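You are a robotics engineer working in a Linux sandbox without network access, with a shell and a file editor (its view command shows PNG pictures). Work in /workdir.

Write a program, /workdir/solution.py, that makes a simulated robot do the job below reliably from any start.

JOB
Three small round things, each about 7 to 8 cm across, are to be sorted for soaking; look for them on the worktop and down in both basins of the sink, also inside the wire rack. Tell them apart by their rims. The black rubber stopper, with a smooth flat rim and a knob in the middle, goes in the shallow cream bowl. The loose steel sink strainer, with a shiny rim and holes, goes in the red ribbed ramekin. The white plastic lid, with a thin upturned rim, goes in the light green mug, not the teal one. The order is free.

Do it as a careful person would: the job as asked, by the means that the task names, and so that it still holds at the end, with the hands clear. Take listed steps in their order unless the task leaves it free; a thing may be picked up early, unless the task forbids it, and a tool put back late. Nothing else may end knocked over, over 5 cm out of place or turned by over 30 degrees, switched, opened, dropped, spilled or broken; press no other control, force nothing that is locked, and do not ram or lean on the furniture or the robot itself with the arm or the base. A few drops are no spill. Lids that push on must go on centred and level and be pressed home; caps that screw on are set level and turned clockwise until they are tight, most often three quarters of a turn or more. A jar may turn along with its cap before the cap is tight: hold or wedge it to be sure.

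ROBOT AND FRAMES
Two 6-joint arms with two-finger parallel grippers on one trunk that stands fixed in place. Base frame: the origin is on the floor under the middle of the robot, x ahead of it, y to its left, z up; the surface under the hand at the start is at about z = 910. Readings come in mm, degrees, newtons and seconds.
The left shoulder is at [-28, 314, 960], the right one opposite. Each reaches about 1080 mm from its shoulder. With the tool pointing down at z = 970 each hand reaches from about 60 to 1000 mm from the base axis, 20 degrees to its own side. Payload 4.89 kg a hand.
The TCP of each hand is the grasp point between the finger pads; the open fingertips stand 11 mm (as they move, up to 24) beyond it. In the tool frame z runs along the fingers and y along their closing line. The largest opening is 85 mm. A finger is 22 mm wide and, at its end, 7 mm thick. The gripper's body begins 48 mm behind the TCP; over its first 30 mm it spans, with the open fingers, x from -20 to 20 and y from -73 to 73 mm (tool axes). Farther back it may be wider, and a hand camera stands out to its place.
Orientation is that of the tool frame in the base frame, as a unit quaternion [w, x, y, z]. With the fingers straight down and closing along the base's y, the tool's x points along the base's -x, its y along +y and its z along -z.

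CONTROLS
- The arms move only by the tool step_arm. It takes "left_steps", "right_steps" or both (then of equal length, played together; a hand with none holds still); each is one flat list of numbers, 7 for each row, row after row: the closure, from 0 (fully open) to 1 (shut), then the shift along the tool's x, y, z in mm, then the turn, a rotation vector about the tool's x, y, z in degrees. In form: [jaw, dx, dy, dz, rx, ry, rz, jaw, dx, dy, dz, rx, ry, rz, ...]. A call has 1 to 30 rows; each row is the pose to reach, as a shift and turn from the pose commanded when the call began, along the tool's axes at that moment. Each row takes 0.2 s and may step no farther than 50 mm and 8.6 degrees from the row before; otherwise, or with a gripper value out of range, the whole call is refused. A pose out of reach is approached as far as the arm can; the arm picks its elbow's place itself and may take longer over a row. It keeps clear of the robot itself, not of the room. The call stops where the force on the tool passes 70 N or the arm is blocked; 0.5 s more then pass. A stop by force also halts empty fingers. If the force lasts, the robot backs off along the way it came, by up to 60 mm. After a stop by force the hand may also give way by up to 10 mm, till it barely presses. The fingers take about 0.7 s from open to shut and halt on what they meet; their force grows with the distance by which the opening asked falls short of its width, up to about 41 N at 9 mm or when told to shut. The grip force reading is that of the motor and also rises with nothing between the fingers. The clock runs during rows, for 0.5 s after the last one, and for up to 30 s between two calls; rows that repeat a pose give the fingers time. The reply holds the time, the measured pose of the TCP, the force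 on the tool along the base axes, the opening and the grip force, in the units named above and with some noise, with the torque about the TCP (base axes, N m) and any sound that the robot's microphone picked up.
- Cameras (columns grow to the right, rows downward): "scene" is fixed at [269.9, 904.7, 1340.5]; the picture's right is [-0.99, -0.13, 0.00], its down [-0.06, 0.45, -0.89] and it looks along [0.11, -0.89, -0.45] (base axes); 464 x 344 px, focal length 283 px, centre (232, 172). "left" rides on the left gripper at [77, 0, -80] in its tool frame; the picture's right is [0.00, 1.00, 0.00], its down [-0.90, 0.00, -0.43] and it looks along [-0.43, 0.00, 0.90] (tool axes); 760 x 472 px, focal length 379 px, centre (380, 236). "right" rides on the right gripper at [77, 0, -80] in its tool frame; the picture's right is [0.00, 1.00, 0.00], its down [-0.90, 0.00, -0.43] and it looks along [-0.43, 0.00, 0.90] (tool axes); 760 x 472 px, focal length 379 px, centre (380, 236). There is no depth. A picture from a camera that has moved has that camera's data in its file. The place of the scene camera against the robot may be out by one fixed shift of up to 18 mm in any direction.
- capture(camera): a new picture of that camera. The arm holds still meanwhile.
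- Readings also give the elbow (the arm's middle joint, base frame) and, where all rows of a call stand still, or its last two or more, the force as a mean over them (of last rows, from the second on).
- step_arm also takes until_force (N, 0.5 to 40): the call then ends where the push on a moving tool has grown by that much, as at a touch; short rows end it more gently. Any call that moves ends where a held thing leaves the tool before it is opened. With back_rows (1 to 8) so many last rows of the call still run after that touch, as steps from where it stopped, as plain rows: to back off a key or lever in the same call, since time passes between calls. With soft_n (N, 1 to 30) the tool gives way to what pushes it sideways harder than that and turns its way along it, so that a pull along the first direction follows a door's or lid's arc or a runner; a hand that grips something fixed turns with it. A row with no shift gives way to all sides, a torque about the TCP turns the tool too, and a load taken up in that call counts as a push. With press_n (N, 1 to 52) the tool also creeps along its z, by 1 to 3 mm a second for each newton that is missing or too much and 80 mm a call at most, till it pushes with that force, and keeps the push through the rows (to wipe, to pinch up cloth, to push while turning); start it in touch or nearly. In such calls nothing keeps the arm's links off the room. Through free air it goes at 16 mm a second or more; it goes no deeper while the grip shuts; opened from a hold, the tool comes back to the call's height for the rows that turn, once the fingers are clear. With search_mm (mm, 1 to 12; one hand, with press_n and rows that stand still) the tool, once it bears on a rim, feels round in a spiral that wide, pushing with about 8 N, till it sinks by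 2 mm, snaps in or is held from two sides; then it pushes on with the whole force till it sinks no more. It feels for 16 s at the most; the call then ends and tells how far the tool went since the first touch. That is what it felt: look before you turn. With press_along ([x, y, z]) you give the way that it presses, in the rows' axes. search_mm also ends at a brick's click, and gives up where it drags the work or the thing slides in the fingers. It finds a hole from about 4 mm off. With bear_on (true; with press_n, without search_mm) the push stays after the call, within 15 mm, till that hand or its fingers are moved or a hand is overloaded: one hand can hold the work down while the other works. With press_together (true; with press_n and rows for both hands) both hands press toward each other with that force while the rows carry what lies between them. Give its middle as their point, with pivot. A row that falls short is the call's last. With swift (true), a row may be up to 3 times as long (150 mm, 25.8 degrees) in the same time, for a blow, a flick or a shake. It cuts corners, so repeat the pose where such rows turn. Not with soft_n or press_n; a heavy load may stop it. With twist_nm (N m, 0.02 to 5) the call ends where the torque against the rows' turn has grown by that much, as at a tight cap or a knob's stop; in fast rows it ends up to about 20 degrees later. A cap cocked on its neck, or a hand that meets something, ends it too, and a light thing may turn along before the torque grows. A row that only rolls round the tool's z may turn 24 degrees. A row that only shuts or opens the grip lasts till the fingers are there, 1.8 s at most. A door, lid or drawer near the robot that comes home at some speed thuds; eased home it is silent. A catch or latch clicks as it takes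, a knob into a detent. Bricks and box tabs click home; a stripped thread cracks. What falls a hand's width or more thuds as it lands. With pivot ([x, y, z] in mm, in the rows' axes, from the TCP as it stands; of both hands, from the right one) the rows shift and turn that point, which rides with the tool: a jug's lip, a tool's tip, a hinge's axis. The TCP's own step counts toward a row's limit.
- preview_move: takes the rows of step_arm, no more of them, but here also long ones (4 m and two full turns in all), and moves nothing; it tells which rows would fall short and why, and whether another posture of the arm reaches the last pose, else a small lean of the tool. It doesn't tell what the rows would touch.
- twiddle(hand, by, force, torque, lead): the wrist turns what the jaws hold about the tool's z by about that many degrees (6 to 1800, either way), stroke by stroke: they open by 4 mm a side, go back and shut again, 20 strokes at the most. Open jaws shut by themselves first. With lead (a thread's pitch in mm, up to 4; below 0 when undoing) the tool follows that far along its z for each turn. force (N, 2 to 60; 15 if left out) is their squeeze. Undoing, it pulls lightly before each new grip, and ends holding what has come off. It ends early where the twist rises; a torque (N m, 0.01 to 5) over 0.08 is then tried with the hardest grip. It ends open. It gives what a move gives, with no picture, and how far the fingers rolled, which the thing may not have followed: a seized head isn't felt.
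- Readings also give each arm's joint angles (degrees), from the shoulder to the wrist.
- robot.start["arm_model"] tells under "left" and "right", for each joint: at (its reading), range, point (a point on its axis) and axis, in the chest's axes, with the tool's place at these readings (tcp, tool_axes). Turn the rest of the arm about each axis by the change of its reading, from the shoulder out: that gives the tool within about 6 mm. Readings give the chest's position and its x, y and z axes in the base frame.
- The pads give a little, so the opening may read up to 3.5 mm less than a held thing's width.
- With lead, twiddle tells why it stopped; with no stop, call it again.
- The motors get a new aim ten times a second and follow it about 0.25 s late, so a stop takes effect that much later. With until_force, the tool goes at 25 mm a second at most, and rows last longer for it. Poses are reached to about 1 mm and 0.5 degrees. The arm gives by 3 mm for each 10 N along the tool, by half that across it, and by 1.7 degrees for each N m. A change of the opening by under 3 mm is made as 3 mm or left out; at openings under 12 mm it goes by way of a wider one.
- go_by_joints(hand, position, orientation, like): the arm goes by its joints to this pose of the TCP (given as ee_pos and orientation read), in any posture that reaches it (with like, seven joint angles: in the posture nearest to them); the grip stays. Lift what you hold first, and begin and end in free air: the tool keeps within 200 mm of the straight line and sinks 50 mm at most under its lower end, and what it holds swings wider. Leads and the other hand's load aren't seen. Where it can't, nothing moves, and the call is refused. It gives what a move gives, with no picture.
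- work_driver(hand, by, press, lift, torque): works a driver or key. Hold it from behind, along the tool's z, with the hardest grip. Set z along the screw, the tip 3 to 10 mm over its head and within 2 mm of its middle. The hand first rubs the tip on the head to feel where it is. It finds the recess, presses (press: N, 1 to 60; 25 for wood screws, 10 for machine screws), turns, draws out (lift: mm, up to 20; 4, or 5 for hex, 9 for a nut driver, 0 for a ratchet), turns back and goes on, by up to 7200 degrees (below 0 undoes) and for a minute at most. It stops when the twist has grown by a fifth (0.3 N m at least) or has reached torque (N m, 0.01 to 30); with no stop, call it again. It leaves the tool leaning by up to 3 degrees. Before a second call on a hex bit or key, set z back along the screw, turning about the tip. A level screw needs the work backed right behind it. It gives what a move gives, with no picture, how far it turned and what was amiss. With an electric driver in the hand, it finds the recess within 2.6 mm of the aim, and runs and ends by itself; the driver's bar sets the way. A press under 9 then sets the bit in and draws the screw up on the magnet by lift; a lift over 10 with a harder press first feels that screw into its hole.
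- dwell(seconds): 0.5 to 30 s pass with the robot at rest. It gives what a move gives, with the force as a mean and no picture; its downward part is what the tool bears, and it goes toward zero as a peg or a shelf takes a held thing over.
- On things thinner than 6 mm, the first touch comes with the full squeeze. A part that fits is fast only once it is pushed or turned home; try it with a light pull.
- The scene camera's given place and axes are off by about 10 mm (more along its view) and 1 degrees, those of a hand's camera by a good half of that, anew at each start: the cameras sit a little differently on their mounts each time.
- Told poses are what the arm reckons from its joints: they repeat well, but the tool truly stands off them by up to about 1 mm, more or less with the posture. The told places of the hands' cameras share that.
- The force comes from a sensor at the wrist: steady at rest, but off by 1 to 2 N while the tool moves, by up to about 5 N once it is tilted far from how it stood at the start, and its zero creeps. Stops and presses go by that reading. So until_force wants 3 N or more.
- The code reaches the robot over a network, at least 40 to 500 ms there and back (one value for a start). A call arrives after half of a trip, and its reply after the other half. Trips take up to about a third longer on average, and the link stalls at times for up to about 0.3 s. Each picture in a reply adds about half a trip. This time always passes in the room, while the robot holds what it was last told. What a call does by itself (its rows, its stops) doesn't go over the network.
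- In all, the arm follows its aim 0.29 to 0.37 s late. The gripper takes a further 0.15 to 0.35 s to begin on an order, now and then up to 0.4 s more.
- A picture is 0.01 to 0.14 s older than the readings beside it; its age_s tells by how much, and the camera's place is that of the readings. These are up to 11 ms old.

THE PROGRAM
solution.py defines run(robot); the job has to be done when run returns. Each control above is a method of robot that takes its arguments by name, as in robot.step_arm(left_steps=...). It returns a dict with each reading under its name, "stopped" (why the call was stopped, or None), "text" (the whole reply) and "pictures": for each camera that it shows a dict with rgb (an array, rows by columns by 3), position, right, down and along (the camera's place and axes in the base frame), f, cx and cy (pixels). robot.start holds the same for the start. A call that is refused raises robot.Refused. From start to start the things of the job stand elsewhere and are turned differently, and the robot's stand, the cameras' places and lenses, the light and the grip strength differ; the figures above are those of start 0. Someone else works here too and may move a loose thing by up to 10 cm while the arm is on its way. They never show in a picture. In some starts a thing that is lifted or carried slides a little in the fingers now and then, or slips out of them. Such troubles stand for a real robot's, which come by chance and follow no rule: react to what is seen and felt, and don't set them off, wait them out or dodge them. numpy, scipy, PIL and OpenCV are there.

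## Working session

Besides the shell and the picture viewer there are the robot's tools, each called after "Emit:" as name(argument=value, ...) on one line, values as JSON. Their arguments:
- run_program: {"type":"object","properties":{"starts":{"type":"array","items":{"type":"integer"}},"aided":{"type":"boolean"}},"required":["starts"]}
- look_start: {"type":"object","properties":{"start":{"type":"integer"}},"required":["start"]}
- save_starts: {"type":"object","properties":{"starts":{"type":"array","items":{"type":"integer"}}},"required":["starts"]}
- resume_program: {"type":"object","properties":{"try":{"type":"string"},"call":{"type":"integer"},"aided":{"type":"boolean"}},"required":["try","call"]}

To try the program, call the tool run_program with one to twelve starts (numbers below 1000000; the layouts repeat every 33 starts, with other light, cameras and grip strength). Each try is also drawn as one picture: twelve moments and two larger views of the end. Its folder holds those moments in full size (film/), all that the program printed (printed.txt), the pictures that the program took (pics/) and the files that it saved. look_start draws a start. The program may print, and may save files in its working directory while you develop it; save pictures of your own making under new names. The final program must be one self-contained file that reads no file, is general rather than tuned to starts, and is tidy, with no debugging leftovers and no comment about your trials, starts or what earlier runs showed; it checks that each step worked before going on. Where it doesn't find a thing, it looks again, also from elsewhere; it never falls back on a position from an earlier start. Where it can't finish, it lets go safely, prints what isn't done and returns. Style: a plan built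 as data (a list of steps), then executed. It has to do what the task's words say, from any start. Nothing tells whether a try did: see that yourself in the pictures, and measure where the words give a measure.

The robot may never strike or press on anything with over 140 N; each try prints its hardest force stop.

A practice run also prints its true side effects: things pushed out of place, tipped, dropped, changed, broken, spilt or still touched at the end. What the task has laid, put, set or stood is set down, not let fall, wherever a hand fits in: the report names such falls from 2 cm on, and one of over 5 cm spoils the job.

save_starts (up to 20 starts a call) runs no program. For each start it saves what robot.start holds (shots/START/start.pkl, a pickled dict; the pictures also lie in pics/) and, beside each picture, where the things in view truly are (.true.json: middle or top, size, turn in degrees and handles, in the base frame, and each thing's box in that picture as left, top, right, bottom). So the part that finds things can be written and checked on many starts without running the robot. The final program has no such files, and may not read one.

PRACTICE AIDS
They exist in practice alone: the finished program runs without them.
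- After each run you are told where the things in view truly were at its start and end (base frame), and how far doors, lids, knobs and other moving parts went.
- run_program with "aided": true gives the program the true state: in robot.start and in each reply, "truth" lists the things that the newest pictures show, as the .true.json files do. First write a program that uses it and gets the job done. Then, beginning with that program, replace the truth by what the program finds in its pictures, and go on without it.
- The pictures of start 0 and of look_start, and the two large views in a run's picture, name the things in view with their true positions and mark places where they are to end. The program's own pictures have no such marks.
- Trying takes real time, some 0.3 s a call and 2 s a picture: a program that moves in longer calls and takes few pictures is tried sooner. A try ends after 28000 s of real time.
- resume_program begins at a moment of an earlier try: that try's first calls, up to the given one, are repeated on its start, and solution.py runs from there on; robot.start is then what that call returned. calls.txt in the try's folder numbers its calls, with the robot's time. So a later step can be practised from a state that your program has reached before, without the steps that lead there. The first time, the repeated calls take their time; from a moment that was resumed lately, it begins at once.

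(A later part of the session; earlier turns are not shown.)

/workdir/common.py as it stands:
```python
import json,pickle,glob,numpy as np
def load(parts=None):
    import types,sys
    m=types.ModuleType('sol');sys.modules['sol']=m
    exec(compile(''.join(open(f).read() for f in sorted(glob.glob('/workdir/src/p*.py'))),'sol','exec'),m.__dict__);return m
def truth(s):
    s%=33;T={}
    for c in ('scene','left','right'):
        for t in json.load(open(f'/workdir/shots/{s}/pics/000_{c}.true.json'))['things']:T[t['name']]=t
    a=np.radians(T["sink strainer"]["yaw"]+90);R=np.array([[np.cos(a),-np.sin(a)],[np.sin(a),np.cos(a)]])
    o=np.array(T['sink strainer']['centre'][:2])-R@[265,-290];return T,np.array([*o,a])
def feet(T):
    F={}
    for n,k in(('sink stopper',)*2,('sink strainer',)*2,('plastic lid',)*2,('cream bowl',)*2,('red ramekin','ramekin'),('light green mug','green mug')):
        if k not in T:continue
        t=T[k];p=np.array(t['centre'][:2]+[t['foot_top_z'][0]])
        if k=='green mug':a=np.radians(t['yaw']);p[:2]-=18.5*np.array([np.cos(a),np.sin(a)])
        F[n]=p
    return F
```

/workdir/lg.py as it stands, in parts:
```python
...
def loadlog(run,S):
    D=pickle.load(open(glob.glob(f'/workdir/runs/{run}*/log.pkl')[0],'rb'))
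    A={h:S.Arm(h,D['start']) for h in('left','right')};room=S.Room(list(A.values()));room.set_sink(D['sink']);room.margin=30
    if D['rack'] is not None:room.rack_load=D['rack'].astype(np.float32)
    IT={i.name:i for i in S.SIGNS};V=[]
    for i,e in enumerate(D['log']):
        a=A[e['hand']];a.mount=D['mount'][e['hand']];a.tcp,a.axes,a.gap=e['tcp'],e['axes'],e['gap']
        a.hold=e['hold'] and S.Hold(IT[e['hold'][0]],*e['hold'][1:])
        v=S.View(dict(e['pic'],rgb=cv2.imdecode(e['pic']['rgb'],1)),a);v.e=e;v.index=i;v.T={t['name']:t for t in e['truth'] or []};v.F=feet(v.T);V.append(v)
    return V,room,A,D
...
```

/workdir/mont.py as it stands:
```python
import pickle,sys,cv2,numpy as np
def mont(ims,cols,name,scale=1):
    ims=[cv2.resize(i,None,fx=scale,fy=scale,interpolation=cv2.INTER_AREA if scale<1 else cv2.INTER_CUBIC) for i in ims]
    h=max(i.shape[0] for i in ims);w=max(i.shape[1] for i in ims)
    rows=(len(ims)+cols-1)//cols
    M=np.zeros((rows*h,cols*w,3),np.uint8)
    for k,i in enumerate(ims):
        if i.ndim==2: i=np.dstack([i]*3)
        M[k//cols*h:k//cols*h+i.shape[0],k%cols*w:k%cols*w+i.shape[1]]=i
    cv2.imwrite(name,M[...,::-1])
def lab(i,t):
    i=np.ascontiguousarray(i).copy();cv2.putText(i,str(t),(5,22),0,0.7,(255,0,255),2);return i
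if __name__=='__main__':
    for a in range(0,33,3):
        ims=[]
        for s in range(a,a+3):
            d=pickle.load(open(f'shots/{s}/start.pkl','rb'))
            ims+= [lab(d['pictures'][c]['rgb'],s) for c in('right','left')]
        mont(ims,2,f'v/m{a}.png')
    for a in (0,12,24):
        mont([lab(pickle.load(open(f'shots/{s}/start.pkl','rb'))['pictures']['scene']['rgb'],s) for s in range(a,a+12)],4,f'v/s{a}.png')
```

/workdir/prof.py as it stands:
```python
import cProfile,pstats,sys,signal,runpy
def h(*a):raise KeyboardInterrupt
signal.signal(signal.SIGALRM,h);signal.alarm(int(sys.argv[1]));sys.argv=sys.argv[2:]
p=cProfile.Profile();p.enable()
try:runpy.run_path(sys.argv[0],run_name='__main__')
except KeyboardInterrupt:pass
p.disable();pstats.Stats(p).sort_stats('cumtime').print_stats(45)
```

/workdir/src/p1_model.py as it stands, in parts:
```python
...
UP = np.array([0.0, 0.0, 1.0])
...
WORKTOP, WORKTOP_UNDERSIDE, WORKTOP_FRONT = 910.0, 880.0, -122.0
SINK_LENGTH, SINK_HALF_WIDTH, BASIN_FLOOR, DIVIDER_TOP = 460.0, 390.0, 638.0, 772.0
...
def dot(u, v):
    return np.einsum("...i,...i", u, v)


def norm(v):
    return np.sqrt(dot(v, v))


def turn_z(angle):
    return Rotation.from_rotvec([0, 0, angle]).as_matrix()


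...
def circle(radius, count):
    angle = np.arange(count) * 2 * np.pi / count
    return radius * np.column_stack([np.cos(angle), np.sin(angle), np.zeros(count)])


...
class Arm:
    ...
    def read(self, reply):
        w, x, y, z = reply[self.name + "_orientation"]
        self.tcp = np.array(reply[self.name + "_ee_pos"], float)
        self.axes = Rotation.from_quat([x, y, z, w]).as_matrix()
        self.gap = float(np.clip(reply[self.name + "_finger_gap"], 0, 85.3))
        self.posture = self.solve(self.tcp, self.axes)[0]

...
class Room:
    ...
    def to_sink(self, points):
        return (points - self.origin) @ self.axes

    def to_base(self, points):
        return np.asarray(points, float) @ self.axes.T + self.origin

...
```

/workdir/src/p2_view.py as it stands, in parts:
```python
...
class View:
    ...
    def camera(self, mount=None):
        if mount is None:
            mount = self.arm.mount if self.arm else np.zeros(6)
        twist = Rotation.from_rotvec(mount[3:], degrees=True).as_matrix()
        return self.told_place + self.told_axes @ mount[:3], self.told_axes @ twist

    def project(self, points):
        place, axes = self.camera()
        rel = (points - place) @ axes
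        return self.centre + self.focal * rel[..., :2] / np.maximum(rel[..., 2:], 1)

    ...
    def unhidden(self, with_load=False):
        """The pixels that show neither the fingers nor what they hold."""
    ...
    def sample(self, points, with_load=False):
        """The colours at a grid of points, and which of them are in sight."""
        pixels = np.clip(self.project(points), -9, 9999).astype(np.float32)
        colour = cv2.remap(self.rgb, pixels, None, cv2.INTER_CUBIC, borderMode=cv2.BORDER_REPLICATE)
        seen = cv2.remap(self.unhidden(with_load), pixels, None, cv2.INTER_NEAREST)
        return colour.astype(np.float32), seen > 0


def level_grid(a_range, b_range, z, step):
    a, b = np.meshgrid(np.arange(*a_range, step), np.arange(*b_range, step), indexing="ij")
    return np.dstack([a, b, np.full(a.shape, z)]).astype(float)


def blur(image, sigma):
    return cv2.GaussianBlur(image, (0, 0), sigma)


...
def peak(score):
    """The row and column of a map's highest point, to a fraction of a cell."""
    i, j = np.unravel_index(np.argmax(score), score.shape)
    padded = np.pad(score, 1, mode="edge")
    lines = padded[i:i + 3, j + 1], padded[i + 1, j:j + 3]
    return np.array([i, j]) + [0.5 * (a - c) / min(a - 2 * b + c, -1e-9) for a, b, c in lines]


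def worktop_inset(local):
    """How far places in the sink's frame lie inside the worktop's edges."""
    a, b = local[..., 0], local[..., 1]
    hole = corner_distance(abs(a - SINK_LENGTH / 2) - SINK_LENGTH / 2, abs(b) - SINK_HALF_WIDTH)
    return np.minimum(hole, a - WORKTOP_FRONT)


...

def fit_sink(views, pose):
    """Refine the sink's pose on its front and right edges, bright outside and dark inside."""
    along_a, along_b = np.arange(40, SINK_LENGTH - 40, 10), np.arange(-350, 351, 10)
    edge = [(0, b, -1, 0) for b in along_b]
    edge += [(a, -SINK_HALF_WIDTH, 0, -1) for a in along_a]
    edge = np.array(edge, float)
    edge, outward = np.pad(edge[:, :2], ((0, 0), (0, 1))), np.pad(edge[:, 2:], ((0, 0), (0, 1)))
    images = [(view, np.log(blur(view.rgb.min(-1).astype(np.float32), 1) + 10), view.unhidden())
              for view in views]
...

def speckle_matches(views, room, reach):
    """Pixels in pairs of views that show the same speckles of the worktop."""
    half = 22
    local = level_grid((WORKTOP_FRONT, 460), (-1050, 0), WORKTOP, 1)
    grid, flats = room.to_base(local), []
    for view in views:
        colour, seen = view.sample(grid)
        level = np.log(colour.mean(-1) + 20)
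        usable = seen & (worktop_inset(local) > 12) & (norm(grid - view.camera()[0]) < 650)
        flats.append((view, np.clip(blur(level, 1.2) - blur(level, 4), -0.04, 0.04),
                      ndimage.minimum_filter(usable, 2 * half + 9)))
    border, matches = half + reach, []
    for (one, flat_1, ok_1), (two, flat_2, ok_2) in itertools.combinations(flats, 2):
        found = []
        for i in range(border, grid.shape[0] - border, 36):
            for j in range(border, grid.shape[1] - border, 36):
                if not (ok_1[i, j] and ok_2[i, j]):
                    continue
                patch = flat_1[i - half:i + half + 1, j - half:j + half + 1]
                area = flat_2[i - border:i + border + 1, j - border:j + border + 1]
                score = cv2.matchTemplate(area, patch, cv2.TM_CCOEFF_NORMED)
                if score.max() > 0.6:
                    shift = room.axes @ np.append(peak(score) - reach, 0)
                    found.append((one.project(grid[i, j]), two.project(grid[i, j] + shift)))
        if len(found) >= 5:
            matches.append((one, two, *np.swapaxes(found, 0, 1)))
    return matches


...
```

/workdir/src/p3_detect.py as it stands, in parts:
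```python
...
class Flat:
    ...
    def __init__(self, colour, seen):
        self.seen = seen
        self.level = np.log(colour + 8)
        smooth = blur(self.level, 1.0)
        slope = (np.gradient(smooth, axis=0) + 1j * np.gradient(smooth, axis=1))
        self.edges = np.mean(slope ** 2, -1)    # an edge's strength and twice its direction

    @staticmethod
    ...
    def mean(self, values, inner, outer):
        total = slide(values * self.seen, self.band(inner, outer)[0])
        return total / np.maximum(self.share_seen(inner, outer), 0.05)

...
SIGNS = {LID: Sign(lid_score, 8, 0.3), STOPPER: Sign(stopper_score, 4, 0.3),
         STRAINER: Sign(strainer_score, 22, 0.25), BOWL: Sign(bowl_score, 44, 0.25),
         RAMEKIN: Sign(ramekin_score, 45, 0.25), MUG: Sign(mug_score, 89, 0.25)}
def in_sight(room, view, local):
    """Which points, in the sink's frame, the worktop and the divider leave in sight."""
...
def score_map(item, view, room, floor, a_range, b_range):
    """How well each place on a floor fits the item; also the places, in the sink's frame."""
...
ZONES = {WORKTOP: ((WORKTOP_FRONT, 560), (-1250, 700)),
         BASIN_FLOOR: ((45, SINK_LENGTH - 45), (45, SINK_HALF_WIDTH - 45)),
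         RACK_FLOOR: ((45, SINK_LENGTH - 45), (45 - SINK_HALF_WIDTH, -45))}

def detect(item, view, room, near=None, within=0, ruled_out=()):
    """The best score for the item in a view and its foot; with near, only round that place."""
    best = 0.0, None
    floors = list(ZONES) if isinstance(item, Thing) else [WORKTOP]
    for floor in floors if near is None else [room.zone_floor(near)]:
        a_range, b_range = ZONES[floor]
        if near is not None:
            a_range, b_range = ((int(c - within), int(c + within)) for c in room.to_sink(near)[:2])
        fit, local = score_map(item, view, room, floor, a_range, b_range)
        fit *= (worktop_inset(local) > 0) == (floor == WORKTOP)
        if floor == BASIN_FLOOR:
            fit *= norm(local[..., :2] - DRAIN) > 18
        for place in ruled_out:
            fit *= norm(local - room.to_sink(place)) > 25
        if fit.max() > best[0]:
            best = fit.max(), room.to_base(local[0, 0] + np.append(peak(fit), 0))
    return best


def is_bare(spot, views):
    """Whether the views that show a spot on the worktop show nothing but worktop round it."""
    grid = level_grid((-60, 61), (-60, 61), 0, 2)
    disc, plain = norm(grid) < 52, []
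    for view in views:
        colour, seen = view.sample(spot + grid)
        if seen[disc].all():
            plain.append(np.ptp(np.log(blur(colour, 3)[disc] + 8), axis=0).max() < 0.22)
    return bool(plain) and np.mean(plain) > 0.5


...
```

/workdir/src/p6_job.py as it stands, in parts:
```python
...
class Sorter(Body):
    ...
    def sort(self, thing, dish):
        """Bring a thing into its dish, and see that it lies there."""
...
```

View /workdir/v/b.png

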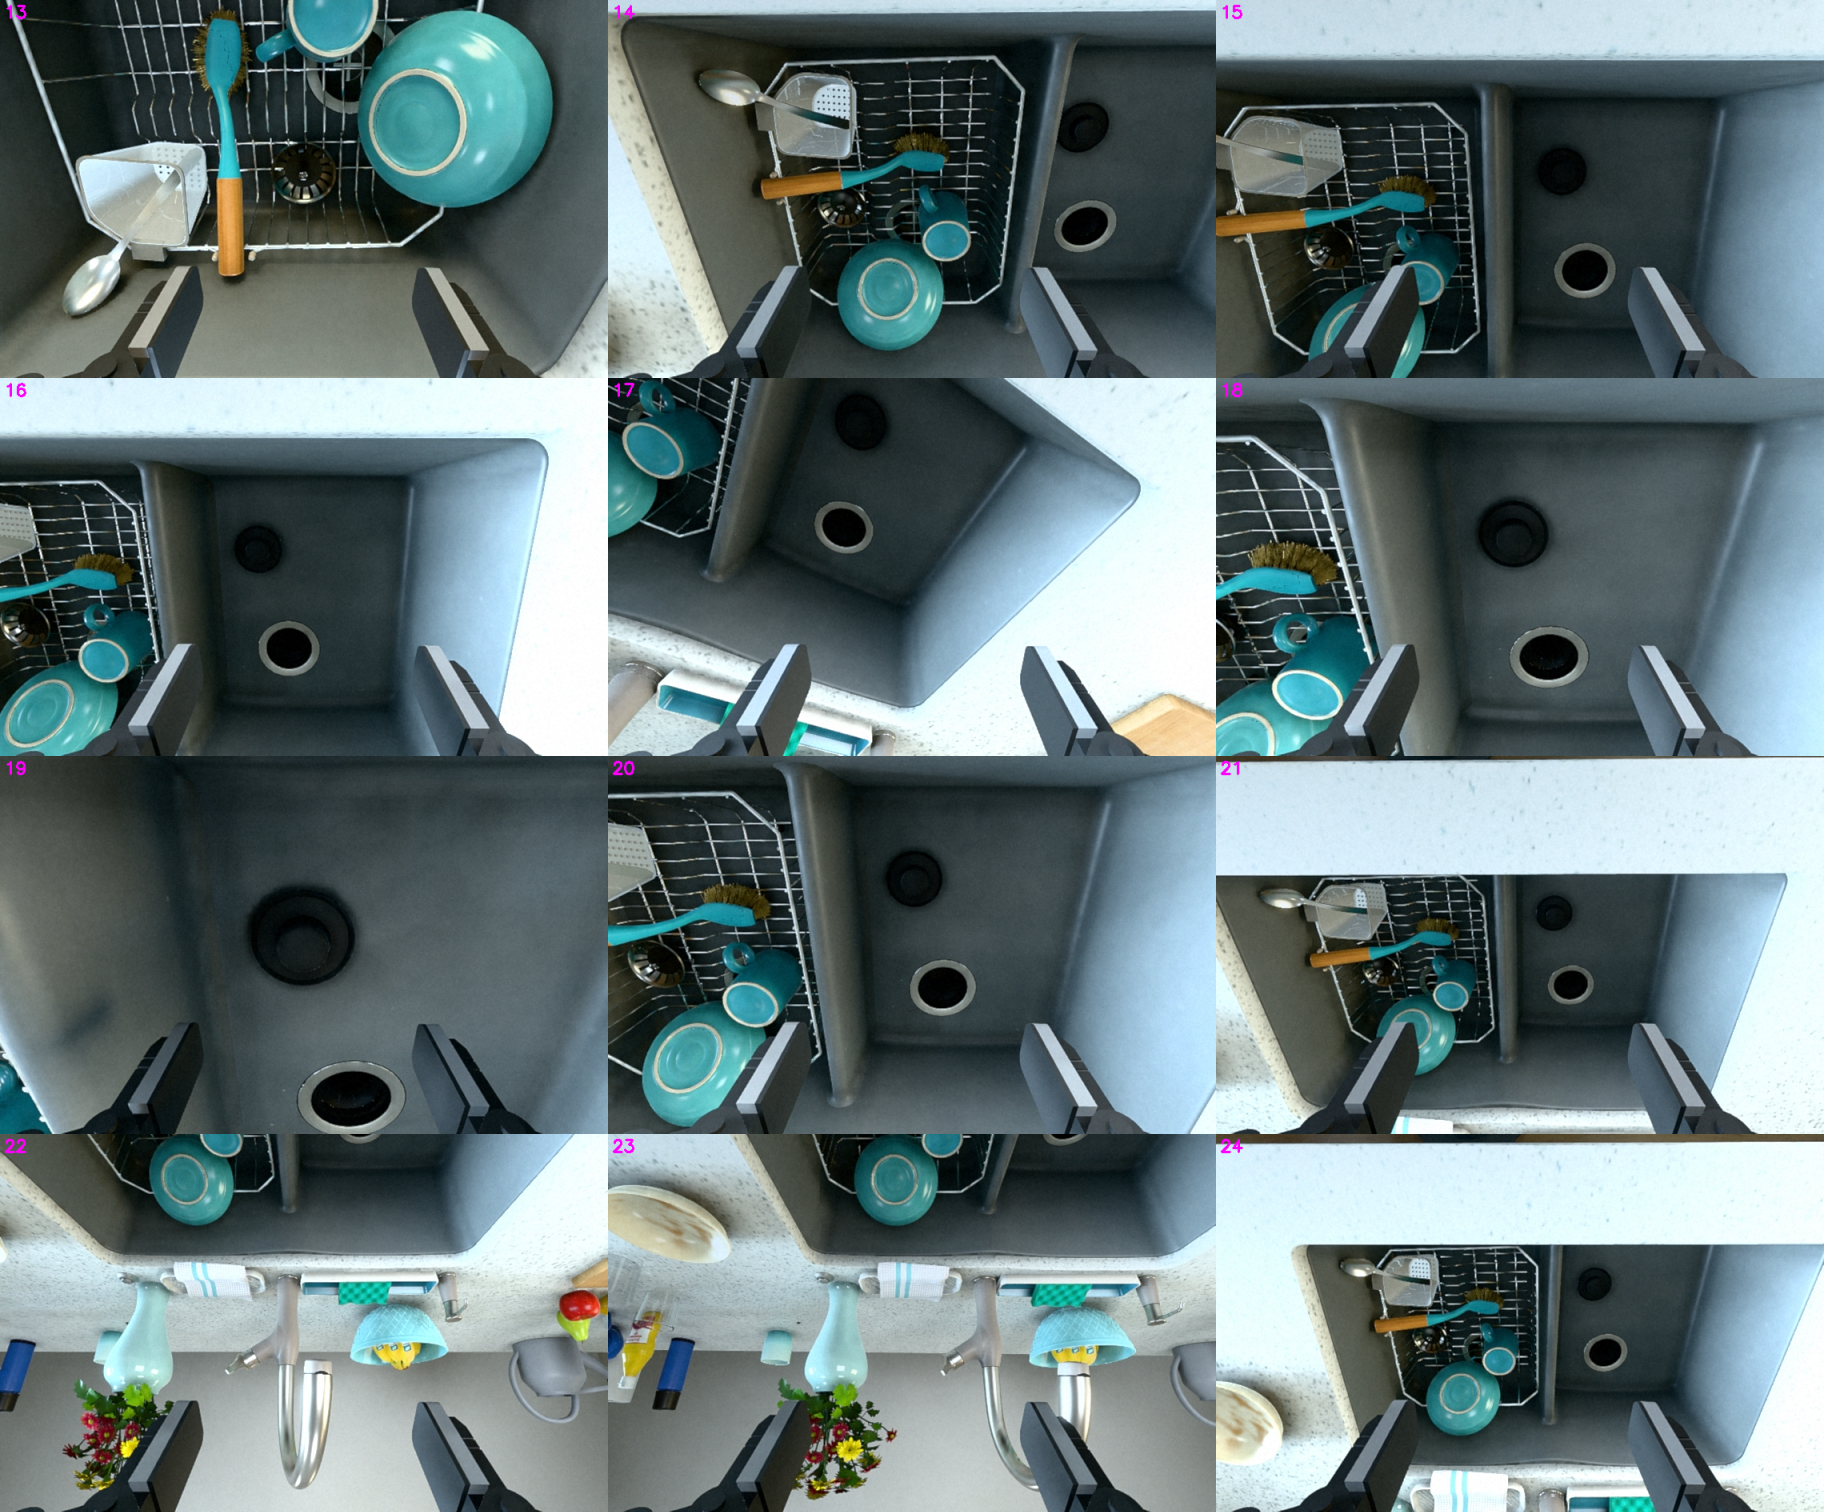

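View /workdir/v/a.png

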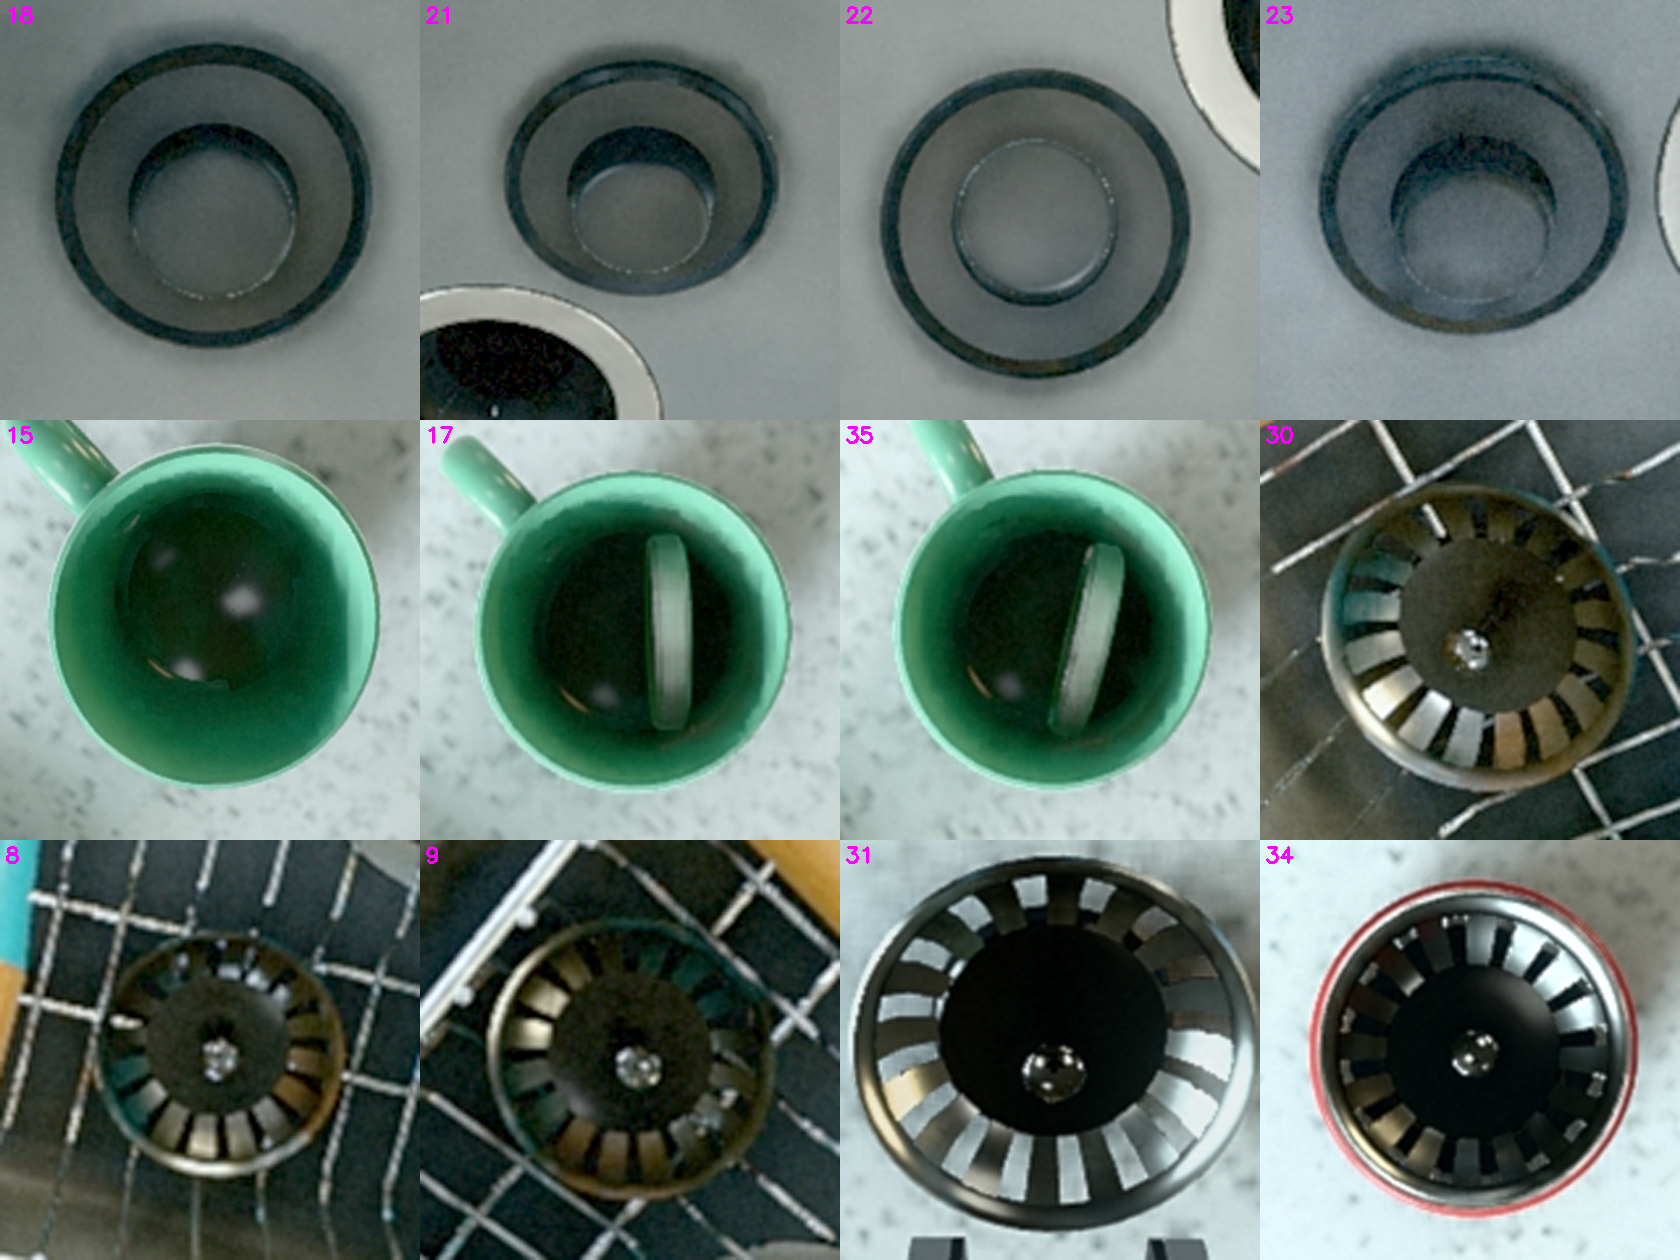

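```bash
cd /workdir && cat > ends.py <<'EOF'
from lg import *
import sys,os
S=load();ims=[]
for r in sorted(sum([glob.glob(f'runs/{a}*') for a in sys.argv[1:]],[])):
    r=os.path.basename(r);V,room,A,D=loadlog(r+'/',S) if 0 else loadlog(r,S)
    W=[v for v in V if 'lies_in' in v.e['stack']]
    for it in (S.MUG,S.BOWL,S.RAMEKIN):
        c=[v for v in W if it.name in v.e['places'] and S.norm(v.project(v.e['places'][it.name]+[0,0,it.height])-[380,170])<45]
        if not c:ims.append(np.zeros((280,280,3),np.uint8));continue
        v=c[-1];R=140 if it is S.BOWL else 85
        u,w=v.project(v.e['places'][it.name]+[0,0,it.height]).astype(int);im=np.pad(v.rgb,((R,R),(R,R),(0,0)))[w:w+2*R,u:u+2*R]
        ims.append(lab(cv2.resize((255*(im/255.)**(1/1.3)).astype(np.uint8),(280,280),interpolation=cv2.INTER_CUBIC),r[9:]))
    T={}
    for v in V:T.update(v.T)
    print(r,[(k,T[k]['centre'],T[k]['tilt'],T[k]['foot_top_z']) for k in('plastic lid','sink strainer','sink stopper') if k in T])
mont(ims,6,'v/b.png')
EOF
sed -i "s#glob.glob(f'/workdir/runs/{run}\*/log.pkl')\[0\]#sorted(glob.glob(f'/workdir/runs/{run}/log.pkl')or glob.glob(f'/workdir/runs/{run}*/log.pkl'))[0]#" lg.py; python3 ends.py 010; python3 lg.py 010_start3 0:8
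```

```text
010_start13 [('plastic lid', [1032.0, 224.0, 922.0], 0, [917.0, 927.0]), ('sink strainer', [1000.0, -25.0, 951.0], 2, [933.0, 968.0]), ('sink stopper', [746.0, 159.0, 929.0], 0, [917.0, 942.0])]
010_start14 [('plastic lid', [977.0, -390.0, 922.0], 0, [917.0, 927.0]), ('sink strainer', [552.0, -517.0, 951.0], 0, [935.0, 966.0]), ('sink stopper', [801.0, -272.0, 929.0], 0, [917.0, 942.0])]
010_start29 [('plastic lid', [483.0, -481.0, 922.0], 0, [917.0, 927.0]), ('sink strainer', [260.0, -431.0, 951.0], 1, [934.0, 967.0]), ('sink stopper', [665.0, -214.0, 929.0], 0, [917.0, 942.0])]
010_start3 [('plastic lid', [870.0, -541.0, 922.0], 0, [917.0, 927.0]), ('sink strainer', [321.0, -551.0, 950.0], 8, [928.0, 973.0]), ('sink stopper', [593.0, -470.0, 929.0], 0, [917.0, 942.0])]
```

View /workdir/v/b.png

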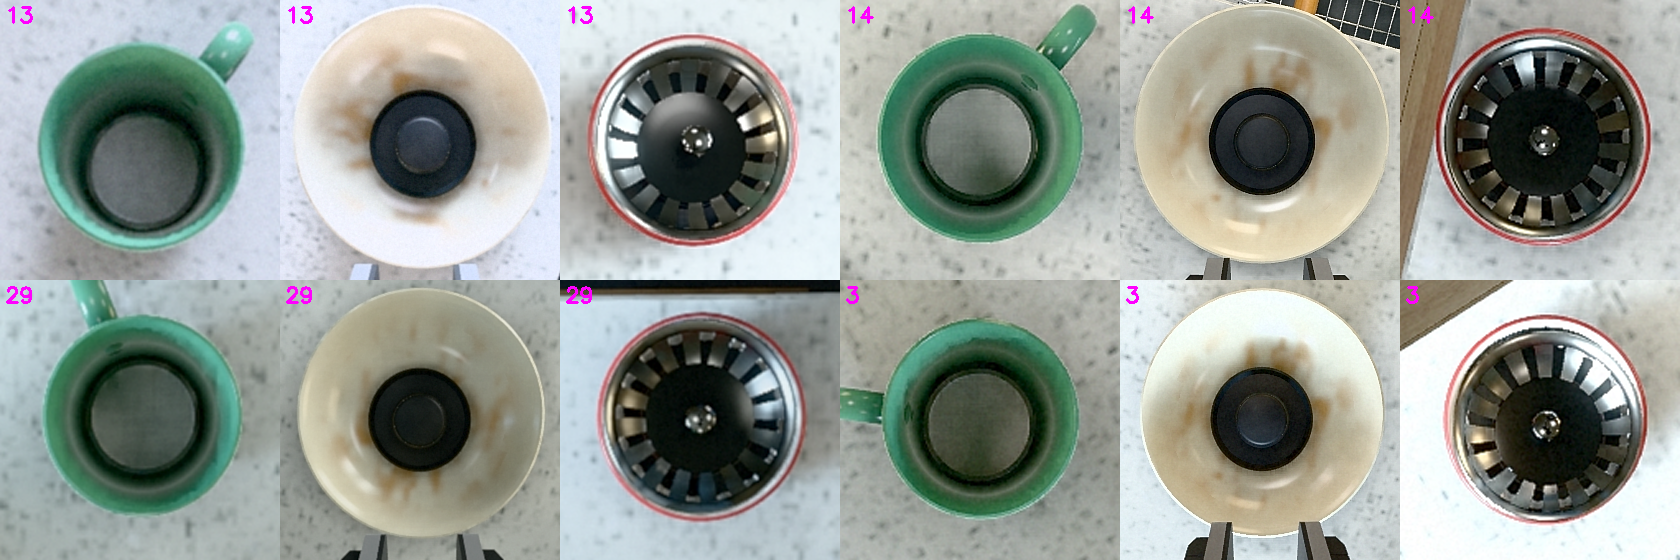

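View /workdir/v/a.png

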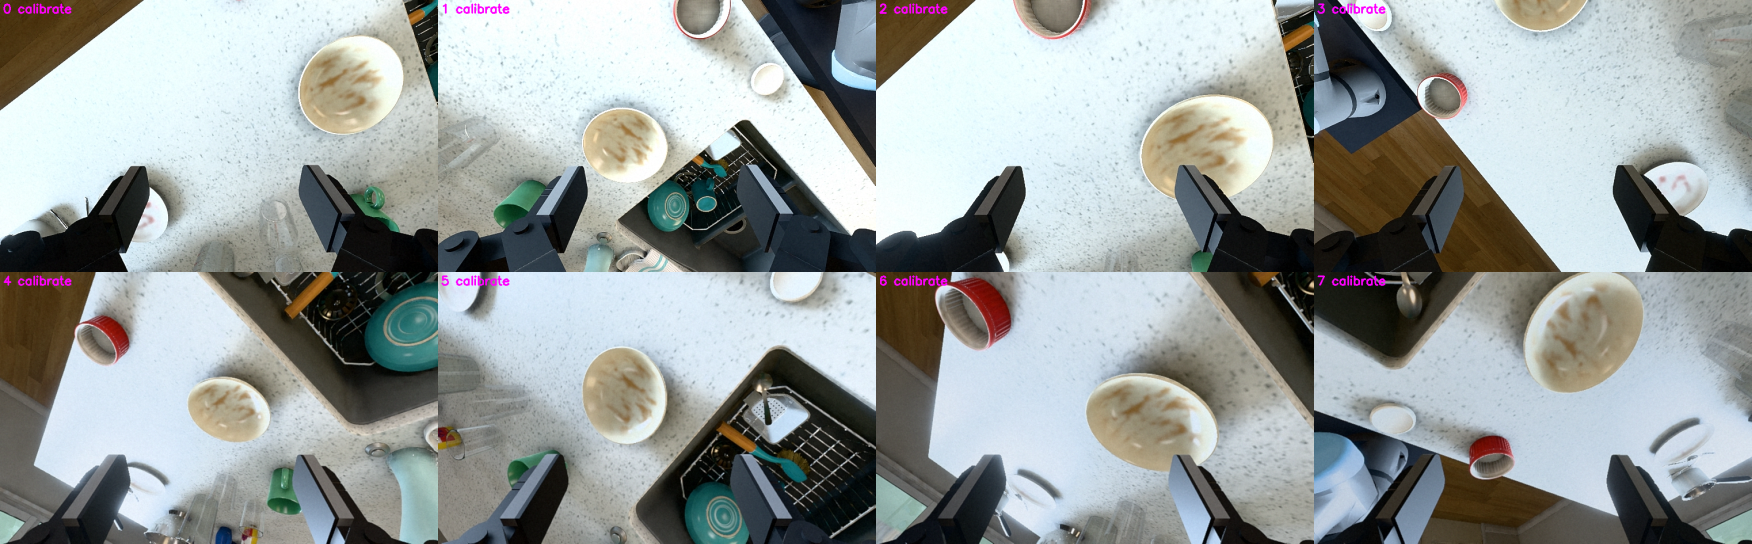

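```bash
cd /workdir && python3 - <<'EOF'
p='/workdir/src/p2_view.py';s=open(p).read()
a=s.index("def fit_sink");b=s.index("def speckle_matches")
s=s[:a]+'''def fit_sink(views, rough):
    """Refine the sink's pose on the bright worktop's edges: in front, and round the sink."""
    edge = [(0, b, -1, 0) for b in range(-350, 351, 10)]    # a place, and the way into the worktop
    edge += [(a, -SINK_HALF_WIDTH, 0, -1) for a in range(40, int(SINK_LENGTH) - 40, 5)]
    edge += [(WORKTOP_FRONT, b, 1, 0) for b in range(-1000, 351, 15)]
    edge = np.array(edge, float)
    edge, inward = np.pad(edge[:, :2], ((0, 0), (0, 1))), np.pad(edge[:, 2:], ((0, 0), (0, 1)))
    images = [(view, np.log(blur(view.rgb.min(-1).astype(np.float32), 1) + 10), view.unhidden())
              for view in views]
    scale = np.array([1, 1, 500])

    def mismatch(x, width):
        axes = turn_z(x[2] / scale[2])
        rim, normal = edge @ axes.T + [x[0], x[1], 0], inward @ axes.T
        total = np.sum((x - rough * scale) ** 2) / 200
        for view, level, mask in images:
            face_seen = dot(view.camera()[0] - rim, normal) < 0
            line = rim + np.where(face_seen, WORKTOP_UNDERSIDE, WORKTOP)[:, None] * UP
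            steps = np.array([-1, -0.6, -0.2, 0.2, 0.6, 1])[:, None, None] * width
            pixels = np.clip(view.project(line + steps * normal), -9, 9999).astype(np.float32)
            values = cv2.remap(level, pixels, None, cv2.INTER_LINEAR)
            seen = cv2.remap(mask, pixels, None, cv2.INTER_NEAREST).all(0)
            total -= np.sum(seen * np.tanh(values[3:].mean(0) - values[:3].mean(0)))
        return total

    def refined(x):
        for width in (40, 15, 6):
            simplex = x + np.vstack([np.zeros(3), np.eye(3) * width / 2])
            x = optimize.minimize(mismatch, x, (width,), "Nelder-Mead",
                                  options={"initial_simplex": simplex, "xatol": 0.2, "fatol": 0.2}).x
        return x

    fits = [refined(rough * scale + turn_z(rough[2]) @ [0, b, 0]) for b in (-35, 0, 35)]
    return min(fits, key=lambda x: mismatch(x, 6)) / scale


'''+s[b:]
open(p,'w').write(s)

p='/workdir/src/p3_detect.py';s=open(p).read()
s=s.replace('''        slope = (np.gradient(smooth, axis=0) + 1j * np.gradient(smooth, axis=1))
        self.edges = np.mean(slope ** 2, -1)    # an edge's strength and twice its direction
''','''        down, across = np.gradient(smooth, axis=(0, 1))
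        # An edge's strength and twice its direction, as one complex number.
        self.edges = (dot(down, down) - dot(across, across) + 2j * dot(down, across)) / 3
''')
a=s.index("def detect(");b=s.index("def is_bare")
s=s[:a]+'''def visible_part(view, room, floor, a_range, b_range):
    """The ranges cut down to what the view shows of a floor; None if it shows none of it."""
    local = level_grid(a_range, b_range, floor + 20, 10)
    seen = view.sample(room.to_base(local))[1] & in_sight(room, view, local)
    places = local[seen & ((worktop_inset(local) > 0) == (floor == WORKTOP))]
    return [(column.min(), column.max() + 10) for column in places.T[:2]] if len(places) else None


def detect(item, view, room, near=None, within=0):
    """The best score for the item in a view and its foot; with near, only round that place."""
    best = 0.0, None
    for floor, ranges in ZONES.items():
        if near is not None:
            ranges = [(max(low, round(middle - within)), min(high, round(middle + within)))
                      for (low, high), middle in zip(ranges, room.to_sink(near))]
        if any(low >= high for low, high in ranges) or (isinstance(item, Dish) and floor < WORKTOP):
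            continue
        ranges = visible_part(view, room, floor, *ranges)
        if ranges is None:
            continue
        fit, local = score_map(item, view, room, floor, *ranges)
        fit *= (worktop_inset(local) > 0) == (floor == WORKTOP)
        if fit.max() > best[0]:
            best = fit.max(), room.to_base(local[0, 0] + np.append(peak(fit), 0))
    return best


'''+s[b:]
open(p,'w').write(s)
EOF
cat > t3.py <<'EOF'
from lg import *
import os,time
S=load();np.set_printoptions(precision=1,suppress=True)
for r in sorted(glob.glob('runs/0[1-9]*/log.pkl')+glob.glob('runs/009*/log.pkl')):
    r=r.split('/')[1];st=int(r.split('start')[1]);V,room,A,D=loadlog(r,S);T,k=truth(st)
    W=[v for v in V if 'calibrate' in v.e['stack'] or 'survey' in v.e['stack']];R=[v for v in W if v.arm.name=='right']
    rng=np.random.default_rng(0);o=[];t=time.time()
    for n in range(3):
        k0=k+rng.choice([-1,1],3)*[22,38,.04];o.append((S.fit_sink(R,k0)-k)*[1,1,57.3])
    print(r,*o,(S.fit_sink(W,k+[5,5,0])-k)*[1,1,57.3],round(time.time()-t))
EOF
python3 t3.py
cat > ev.py <<'EOF'
# detector scores on logged views: true hit and best false hit per view
from lg import *
import sys,time,os
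from multiprocessing import Pool
S=load();cv2.setNumThreads(1)
def one(a):
    r,names=a;V,room,A,D=loadlog(r,S);out=[]
    for v in V:
        if not v.T:continue
        for it in S.SIGNS:
            if not any(n in it.name for n in names):continue
            t=v.F.get(it.name);held=v.hold and v.hold.thing is it
            if held:continue
            indish=t is not None and isinstance(it,S.Thing) and t[2]>913
            ts,te,fs,fp=0,None,0,None
            for floor,rg in S.ZONES.items():
                if isinstance(it,S.Dish) and floor<910:continue
                rg=S.visible_part(v,room,floor,*rg)
                if rg is None:continue
                fit,loc=S.score_map(it,v,room,floor,*rg);fit*=(S.worktop_inset(loc)>0)==(floor==910);P=room.to_base(loc)
                d=S.norm(P[...,:2]-t[:2]) if t is not None else fit*0+999
                if (d<12).any() and abs(t[2]-floor)<10 and (fit*(d<12)).max()>ts:
                    f=fit*(d<12);ts=f.max();te=(room.to_base(loc[0,0]+np.append(S.peak(f),0))-t)[:2]
                f=fit*(d>(40 if indish else 12))
                if f.max()>fs:fs=f.max();fp=P[np.unravel_index(f.argmax(),f.shape)]
            vis=0
            if t is not None and not indish:
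                ring=t+S.circle(it.radius,24)+[0,0,S.SIGNS[it].rise];vis=(v.sample(ring[None])[1]&S.in_sight(room,v,room.to_sink(ring[None]))).mean()
            out.append(dict(run=r,i=v.index,item=it.name,ts=float(ts),te=te,fs=float(fs),fp=fp,fl=None if fp is None else room.to_sink(fp),vis=vis,t=t,dist=None if t is None else S.norm(t-v.camera()[0]),kind=[s for s in v.e['stack'] if s not in('look_at','g','take_views','<genexpr>','spot','look_again')][0]))
    return out
if __name__=='__main__':
    names=sys.argv[1].split(',');runs=[x.split('/')[1] for p in (sys.argv[2:] or ['009','0[1-9]']) for x in sorted(glob.glob(f'runs/{p}*/log.pkl'))]
    t=time.time();R=sum(Pool(2).map(one,[(r,names) for r in runs],1),[]);pickle.dump(R,open('ev.pkl','wb'));print('time',round(time.time()-t))
    for it in S.SIGNS:
        X=[x for x in R if x['item']==it.name]
        if not X:continue
        print('==',it.name)
        for lbl,G in(('near',[x for x in X if x['vis']>.9 and x['dist']<330]),('far',[x for x in X if x['vis']>.9 and x['dist']>=330]),('part',[x for x in X if .55<x['vis']<=.9])):
            if not G:continue
            E=[S.norm(x['te']) for x in G if x['te'] is not None and x['ts']>.2] or [0]
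            print(' ',lbl,len(G),'score pct',np.percentile([x['ts'] for x in G],[0,10,50,90]).round(2),'err',np.percentile(E,[50,90,100]).round(1),'low',[(x['run'][:3]+x['run'][9:],x['i'],round(x['ts'],2)) for x in sorted(G,key=lambda x:x['ts'])[:4]])
        best={r:max([x['ts'] for x in X if x['run']==r and x['kind'] in('calibrate','survey')] or [0]) for r in runs};print('  survey best',np.sort(list(best.values())).round(2)[:12])
        print('  false',[(x['run'][:3]+x['run'][9:],x['i'],round(x['fs'],2),x['fl'].astype(int).tolist()) for x in sorted(X,key=lambda x:-x['fs'])[:8] if x['fs']>0])
EOF
OMP_NUM_THREADS=1 OPENBLAS_NUM_THREADS=1 python3 ev.py lid,stopper,strainer,bowl,ramekin,mug
```

```text
009_start0 [ 3.2  2.4 -0.2] [ 3.2  2.2 -0.2] [ 3.2  2.2 -0.2] [ 1.6  2.9 -0.1] 7
010_start13 [17.1 24.8  0.2] [-5.6  1.3  0.2] [-5.6  1.3  0.2] [-5.6  0.4  0.2] 7
010_start14 [-1.1  0.4  0.2] [-1.3  0.1  0.2] [-1.3  0.1  0.2] [0.1 2.5 0. ] 7
010_start29 [-1.4  1.8  0. ] [-1.4  1.8  0. ] [-1.4  1.8  0. ] [-3.5 -0.2  0.3] 7
010_start3 [ 1.1  0.7 -0. ] [ 1.1  0.7 -0. ] [ 1.1  0.7 -0. ] [ 1.1  2.6 -0.1] 7
Still running in the background as job /tmp/bash_jobs.1000/fab81a3587c4 (pid 2642).
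```

```bash
cd /workdir && cat /tmp/bash_jobs.1000/fab81a3587c4/stdout | tail -40 | cut -c1-420; cat > d4.py <<'EOF'
from lg import *
S=load();cv2.setNumThreads(1);V,room,A,D=loadlog('009',S)
for it in S.SIGNS:S.detect(it,V[0],room)
EOF
OMP_NUM_THREADS=1 python3 prof.py 60 d4.py | cut -c1-120 | grep -v "importlib\|runpy" | head -24
```

```text
010_start14 [-1.1  0.4  0.2] [-1.3  0.1  0.2] [-1.3  0.1  0.2] [0.1 2.5 0. ] 7
010_start29 [-1.4  1.8  0. ] [-1.4  1.8  0. ] [-1.4  1.8  0. ] [-3.5 -0.2  0.3] 7
010_start3 [ 1.1  0.7 -0. ] [ 1.1  0.7 -0. ] [ 1.1  0.7 -0. ] [ 1.1  2.6 -0.1] 7
time 706
== plastic lid
  near 7 score pct [0.88 0.89 0.92 0.93] err [0.9 1.2 1.4] low [('01013', 14, 0.88), ('0103', 19, 0.89), ('0090', 14, 0.91), ('01014', 14, 0.92)]
  far 22 score pct [0.   0.39 0.82 0.92] err [1.7 2.5 2.9] low [('0090', 17, 0.0), ('0090', 35, 0.0), ('01013', 6, 0.36), ('0090', 6, 0.66)]
  part 4 score pct [0.72 0.74 0.81 0.87] err [1.5 1.7 1.8] low [('0103', 3, 0.72), ('01014', 6, 0.8), ('0103', 5, 0.82), ('0090', 0, 0.89)]
  survey best [0.82 0.88 0.9  0.93 0.94]
  false [('0090', 2, 0.64, [-16, -828, 910]), ('01014', 13, 0.53, [326, -175, 655]), ('01029', 0, 0.52, [430, -775, 910]), ('0090', 30, 0.51, [319, -105, 655]), ('0090', 31, 0.49, [110, -186, 655]), ('01029', 12, 0.48, [392, -241, 655]), ('01013', 3, 0.48, [26, -830, 909]), ('01013', 0, 0.47, [14, -831, 909])]
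== sink stopper
  near 18 score pct [0.58 0.63 0.69 0.82] err [2.8 4.9 5.6] low [('0103', 22, 0.58), ('0090', 24, 0.62), ('01013', 17, 0.64), ('0090', 28, 0.64)]
  far 13 score pct [0.   0.   0.64 0.75] err [3.4 7.9 8.7] low [('0090', 9, 0.0), ('01029', 9, 0.0), ('01029', 10, 0.0), ('01029', 11, 0.0)]
  part 1 score pct [0.6 0.6 0.6 0.6] err [3.2 3.2 3.2] low [('01029', 12, 0.6)]
  survey best [0.66 0.68 0.69 0.76 0.84]
  false [('01014', 13, 0.95, [326, 154, 638]), ('0090', 32, 0.92, [-15, -825, 910]), ('01029', 22, 0.92, [-62, -846, 910]), ('01029', 17, 0.9, [333, 149, 638]), ('0090', 21, 0.89, [322, 152, 638]), ('0103', 13, 0.88, [328, 153, 638]), ('0090', 13, 0.88, [326, 154, 638]), ('0090', 20, 0.88, [324, 152, 638])]
== sink strainer
  near 9 score pct [0.03 0.12 0.37 0.47] err [2.8 3.5 3.6] low [('01014', 21, 0.03), ('01029', 21, 0.15), ('01013', 23, 0.18), ('0090', 31, 0.28)]
  far 39 score pct [0.15 0.2  0.29 0.38] err [2.3 4.5 6.8] low [('01014', 4, 0.15), ('01013', 6, 0.16), ('01013', 4, 0.18), ('01014', 5, 0.19)]
  part 2 score pct [0.13 0.13 0.15 0.17] err [0. 0. 0.] low [('01014', 19, 0.13), ('0103', 5, 0.18)]
  survey best [0.38 0.39 0.4  0.42 0.42]
  false [('01013', 23, 0.35, [168, -144, 654]), ('0090', 9, 0.3, [318, -301, 655]), ('01029', 4, 0.27, [282, -127, 655]), ('01029', 6, 0.25, [132, -185, 655]), ('01013', 4, 0.25, [125, -170, 654]), ('01014', 25, 0.25, [346, -303, 655]), ('01014', 5, 0.24, [89, -100, 655]), ('01013', 8, 0.24, [210, -126, 654])]
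== cream bowl
  near 5 score pct [0.8  0.81 0.89 0.91] err [0.7 2.1 2.5] low [('01013', 21, 0.8), ('01014', 19, 0.84), ('01029', 19, 0.89), ('01029', 25, 0.9)]
  far 19 score pct [0.79 0.81 0.87 0.91] err [2.6 3.5 4.4] low [('01014', 4, 0.79), ('01013', 6, 0.8), ('0090', 4, 0.81), ('01013', 4, 0.81)]
  part 22 score pct [0.79 0.84 0.87 0.93] err [2.2 3.9 4.4] low [('01013', 27, 0.79), ('0090', 6, 0.84), ('01029', 6, 0.84), ('01029', 1, 0.84)]
  survey best [0.88 0.89 0.9  0.92 0.92]
  false [('01029', 24, 0.68, [348, -638, 910]), ('01029', 16, 0.67, [330, -624, 910]), ('01014', 7, 0.63, [245, -1028, 910]), ('01014', 23, 0.61, [167, -490, 910]), ('01029', 7, 0.59, [331, -622, 910]), ('0103', 18, 0.57, [218, -562, 910]), ('01014', 0, 0.55, [168, -482, 910]), ('0103', 17, 0.55, [235, -532, 910])]
== red ramekin
  near 10 score pct [0.89 0.89 0.92 0.93] err [1.8 2.7 3. ] low [('01014', 23, 0.89), ('01014', 26, 0.89), ('0103', 30, 0.91), ('01029', 23, 0.91)]
  far 14 score pct [0.63 0.77 0.83 0.91] err [3.7 4.7 5.1] low [('0090', 6, 0.63), ('0090', 4, 0.76), ('01029', 6, 0.78), ('01014', 4, 0.8)]
  part 12 score pct [0.56 0.7  0.9  0.94] err [1.8 3.1 3.2] low [('01013', 24, 0.56), ('01013', 6, 0.69), ('01014', 7, 0.82), ('01029', 4, 0.83)]
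  survey best [0.84 0.91 0.92 0.93 0.94]
  false [('0090', 35, 0.91, [268, -878, 910]), ('0090', 16, 0.9, [279, -880, 910]), ('01029', 0, 0.9, [163, -903, 910]), ('0090', 3, 0.89, [284, -902, 910]), ('0103', 15, 0.86, [496, -608, 910]), ('0090', 17, 0.86, [267, -879, 910]), ('0090', 15, 0.86, [283, -876, 910]), ('01029', 15, 0.86, [174, -896, 910])]
== light green mug
  near 3 score pct [0.89 0.9  0.95 0.96] err [0.7 1.2 1.3] low [('01014', 15, 0.89), ('0090', 15, 0.95), ('01029', 15, 0.96)]
  far 23 score pct [0.8  0.88 0.94 0.95] err [1.4 2.9 4.6] low [('0090', 6, 0.8), ('01013', 0, 0.88), ('01014', 0, 0.88), ('01029', 3, 0.89)]
  part 12 score pct [0.74 0.84 0.91 0.94] err [ 2.1  2.8 10.4] low [('01013', 2, 0.74), ('01014', 6, 0.84), ('01014', 3, 0.84), ('01013', 6, 0.87)]
  survey best [0.91 0.93 0.93 0.94 0.96]
  false [('01014', 3, 0.83, [345, -601, 910]), ('01013', 15, 0.78, [258, -830, 909]), ('01029', 0, 0.66, [155, -884, 910]), ('01029', 3, 0.63, [157, -883, 910]), ('01014', 1, 0.62, [344, -608, 910]), ('01029', 7, 0.61, [132, -808, 910]), ('01014', 15, 0.58, [345, -597, 910]), ('0103', 16, 0.57, [502, -618, 910])]
         608821 function calls (590024 primitive calls) in 14.825 seconds

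   Ordered by: cumulative time
   List reduced from 2552 to 45 due to restriction <45>

   ncalls  tottime  percall  cumtime  percall filename:lineno(function)
    537/2    0.015    0.000   14.826    7.413 {built-in method builtins.exec}
        1    0.005    0.005   14.823   14.823 d4.py:1(<module>)
        6    0.017    0.003   12.867    2.144 sol:791(detect)
        6    0.096    0.016   12.641    2.107 sol:767(score_map)
       46    0.001    0.000    8.961    0.195 sol:527(slide)
       46    8.916    0.194    8.916    0.194 {filter2D}
        7    0.100    0.014    4.320    0.617 sol:683(roundness)
       11    0.044    0.004    4.242    0.386 sol:679(mean)
       21    0.000    0.000    4.100    0.195 sol:676(share_seen)
        1    0.003    0.003    2.028    2.028 sol:700(lid_score)
        1    0.003    0.003    1.960    1.960 sol:708(stopper_score)
       18    0.005    0.000    1.848    0.103 sol:510(sample)
        1    0.001    0.001    1.604    1.604 sol:723(bowl_score)
        1    0.006    0.006    1.556    1.556 sol:716(strainer_score)
        2    0.002    0.001    1.551    0.775 sol:691(brighter)
        2    0.006    0.003    1.516    0.758 sol:695(tinted)
      162    1.376    0.008    1.382    0.009 sol:478(project)
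        1    0.001    0.001    1.122    1.122 sol:729(ramekin_score)
```

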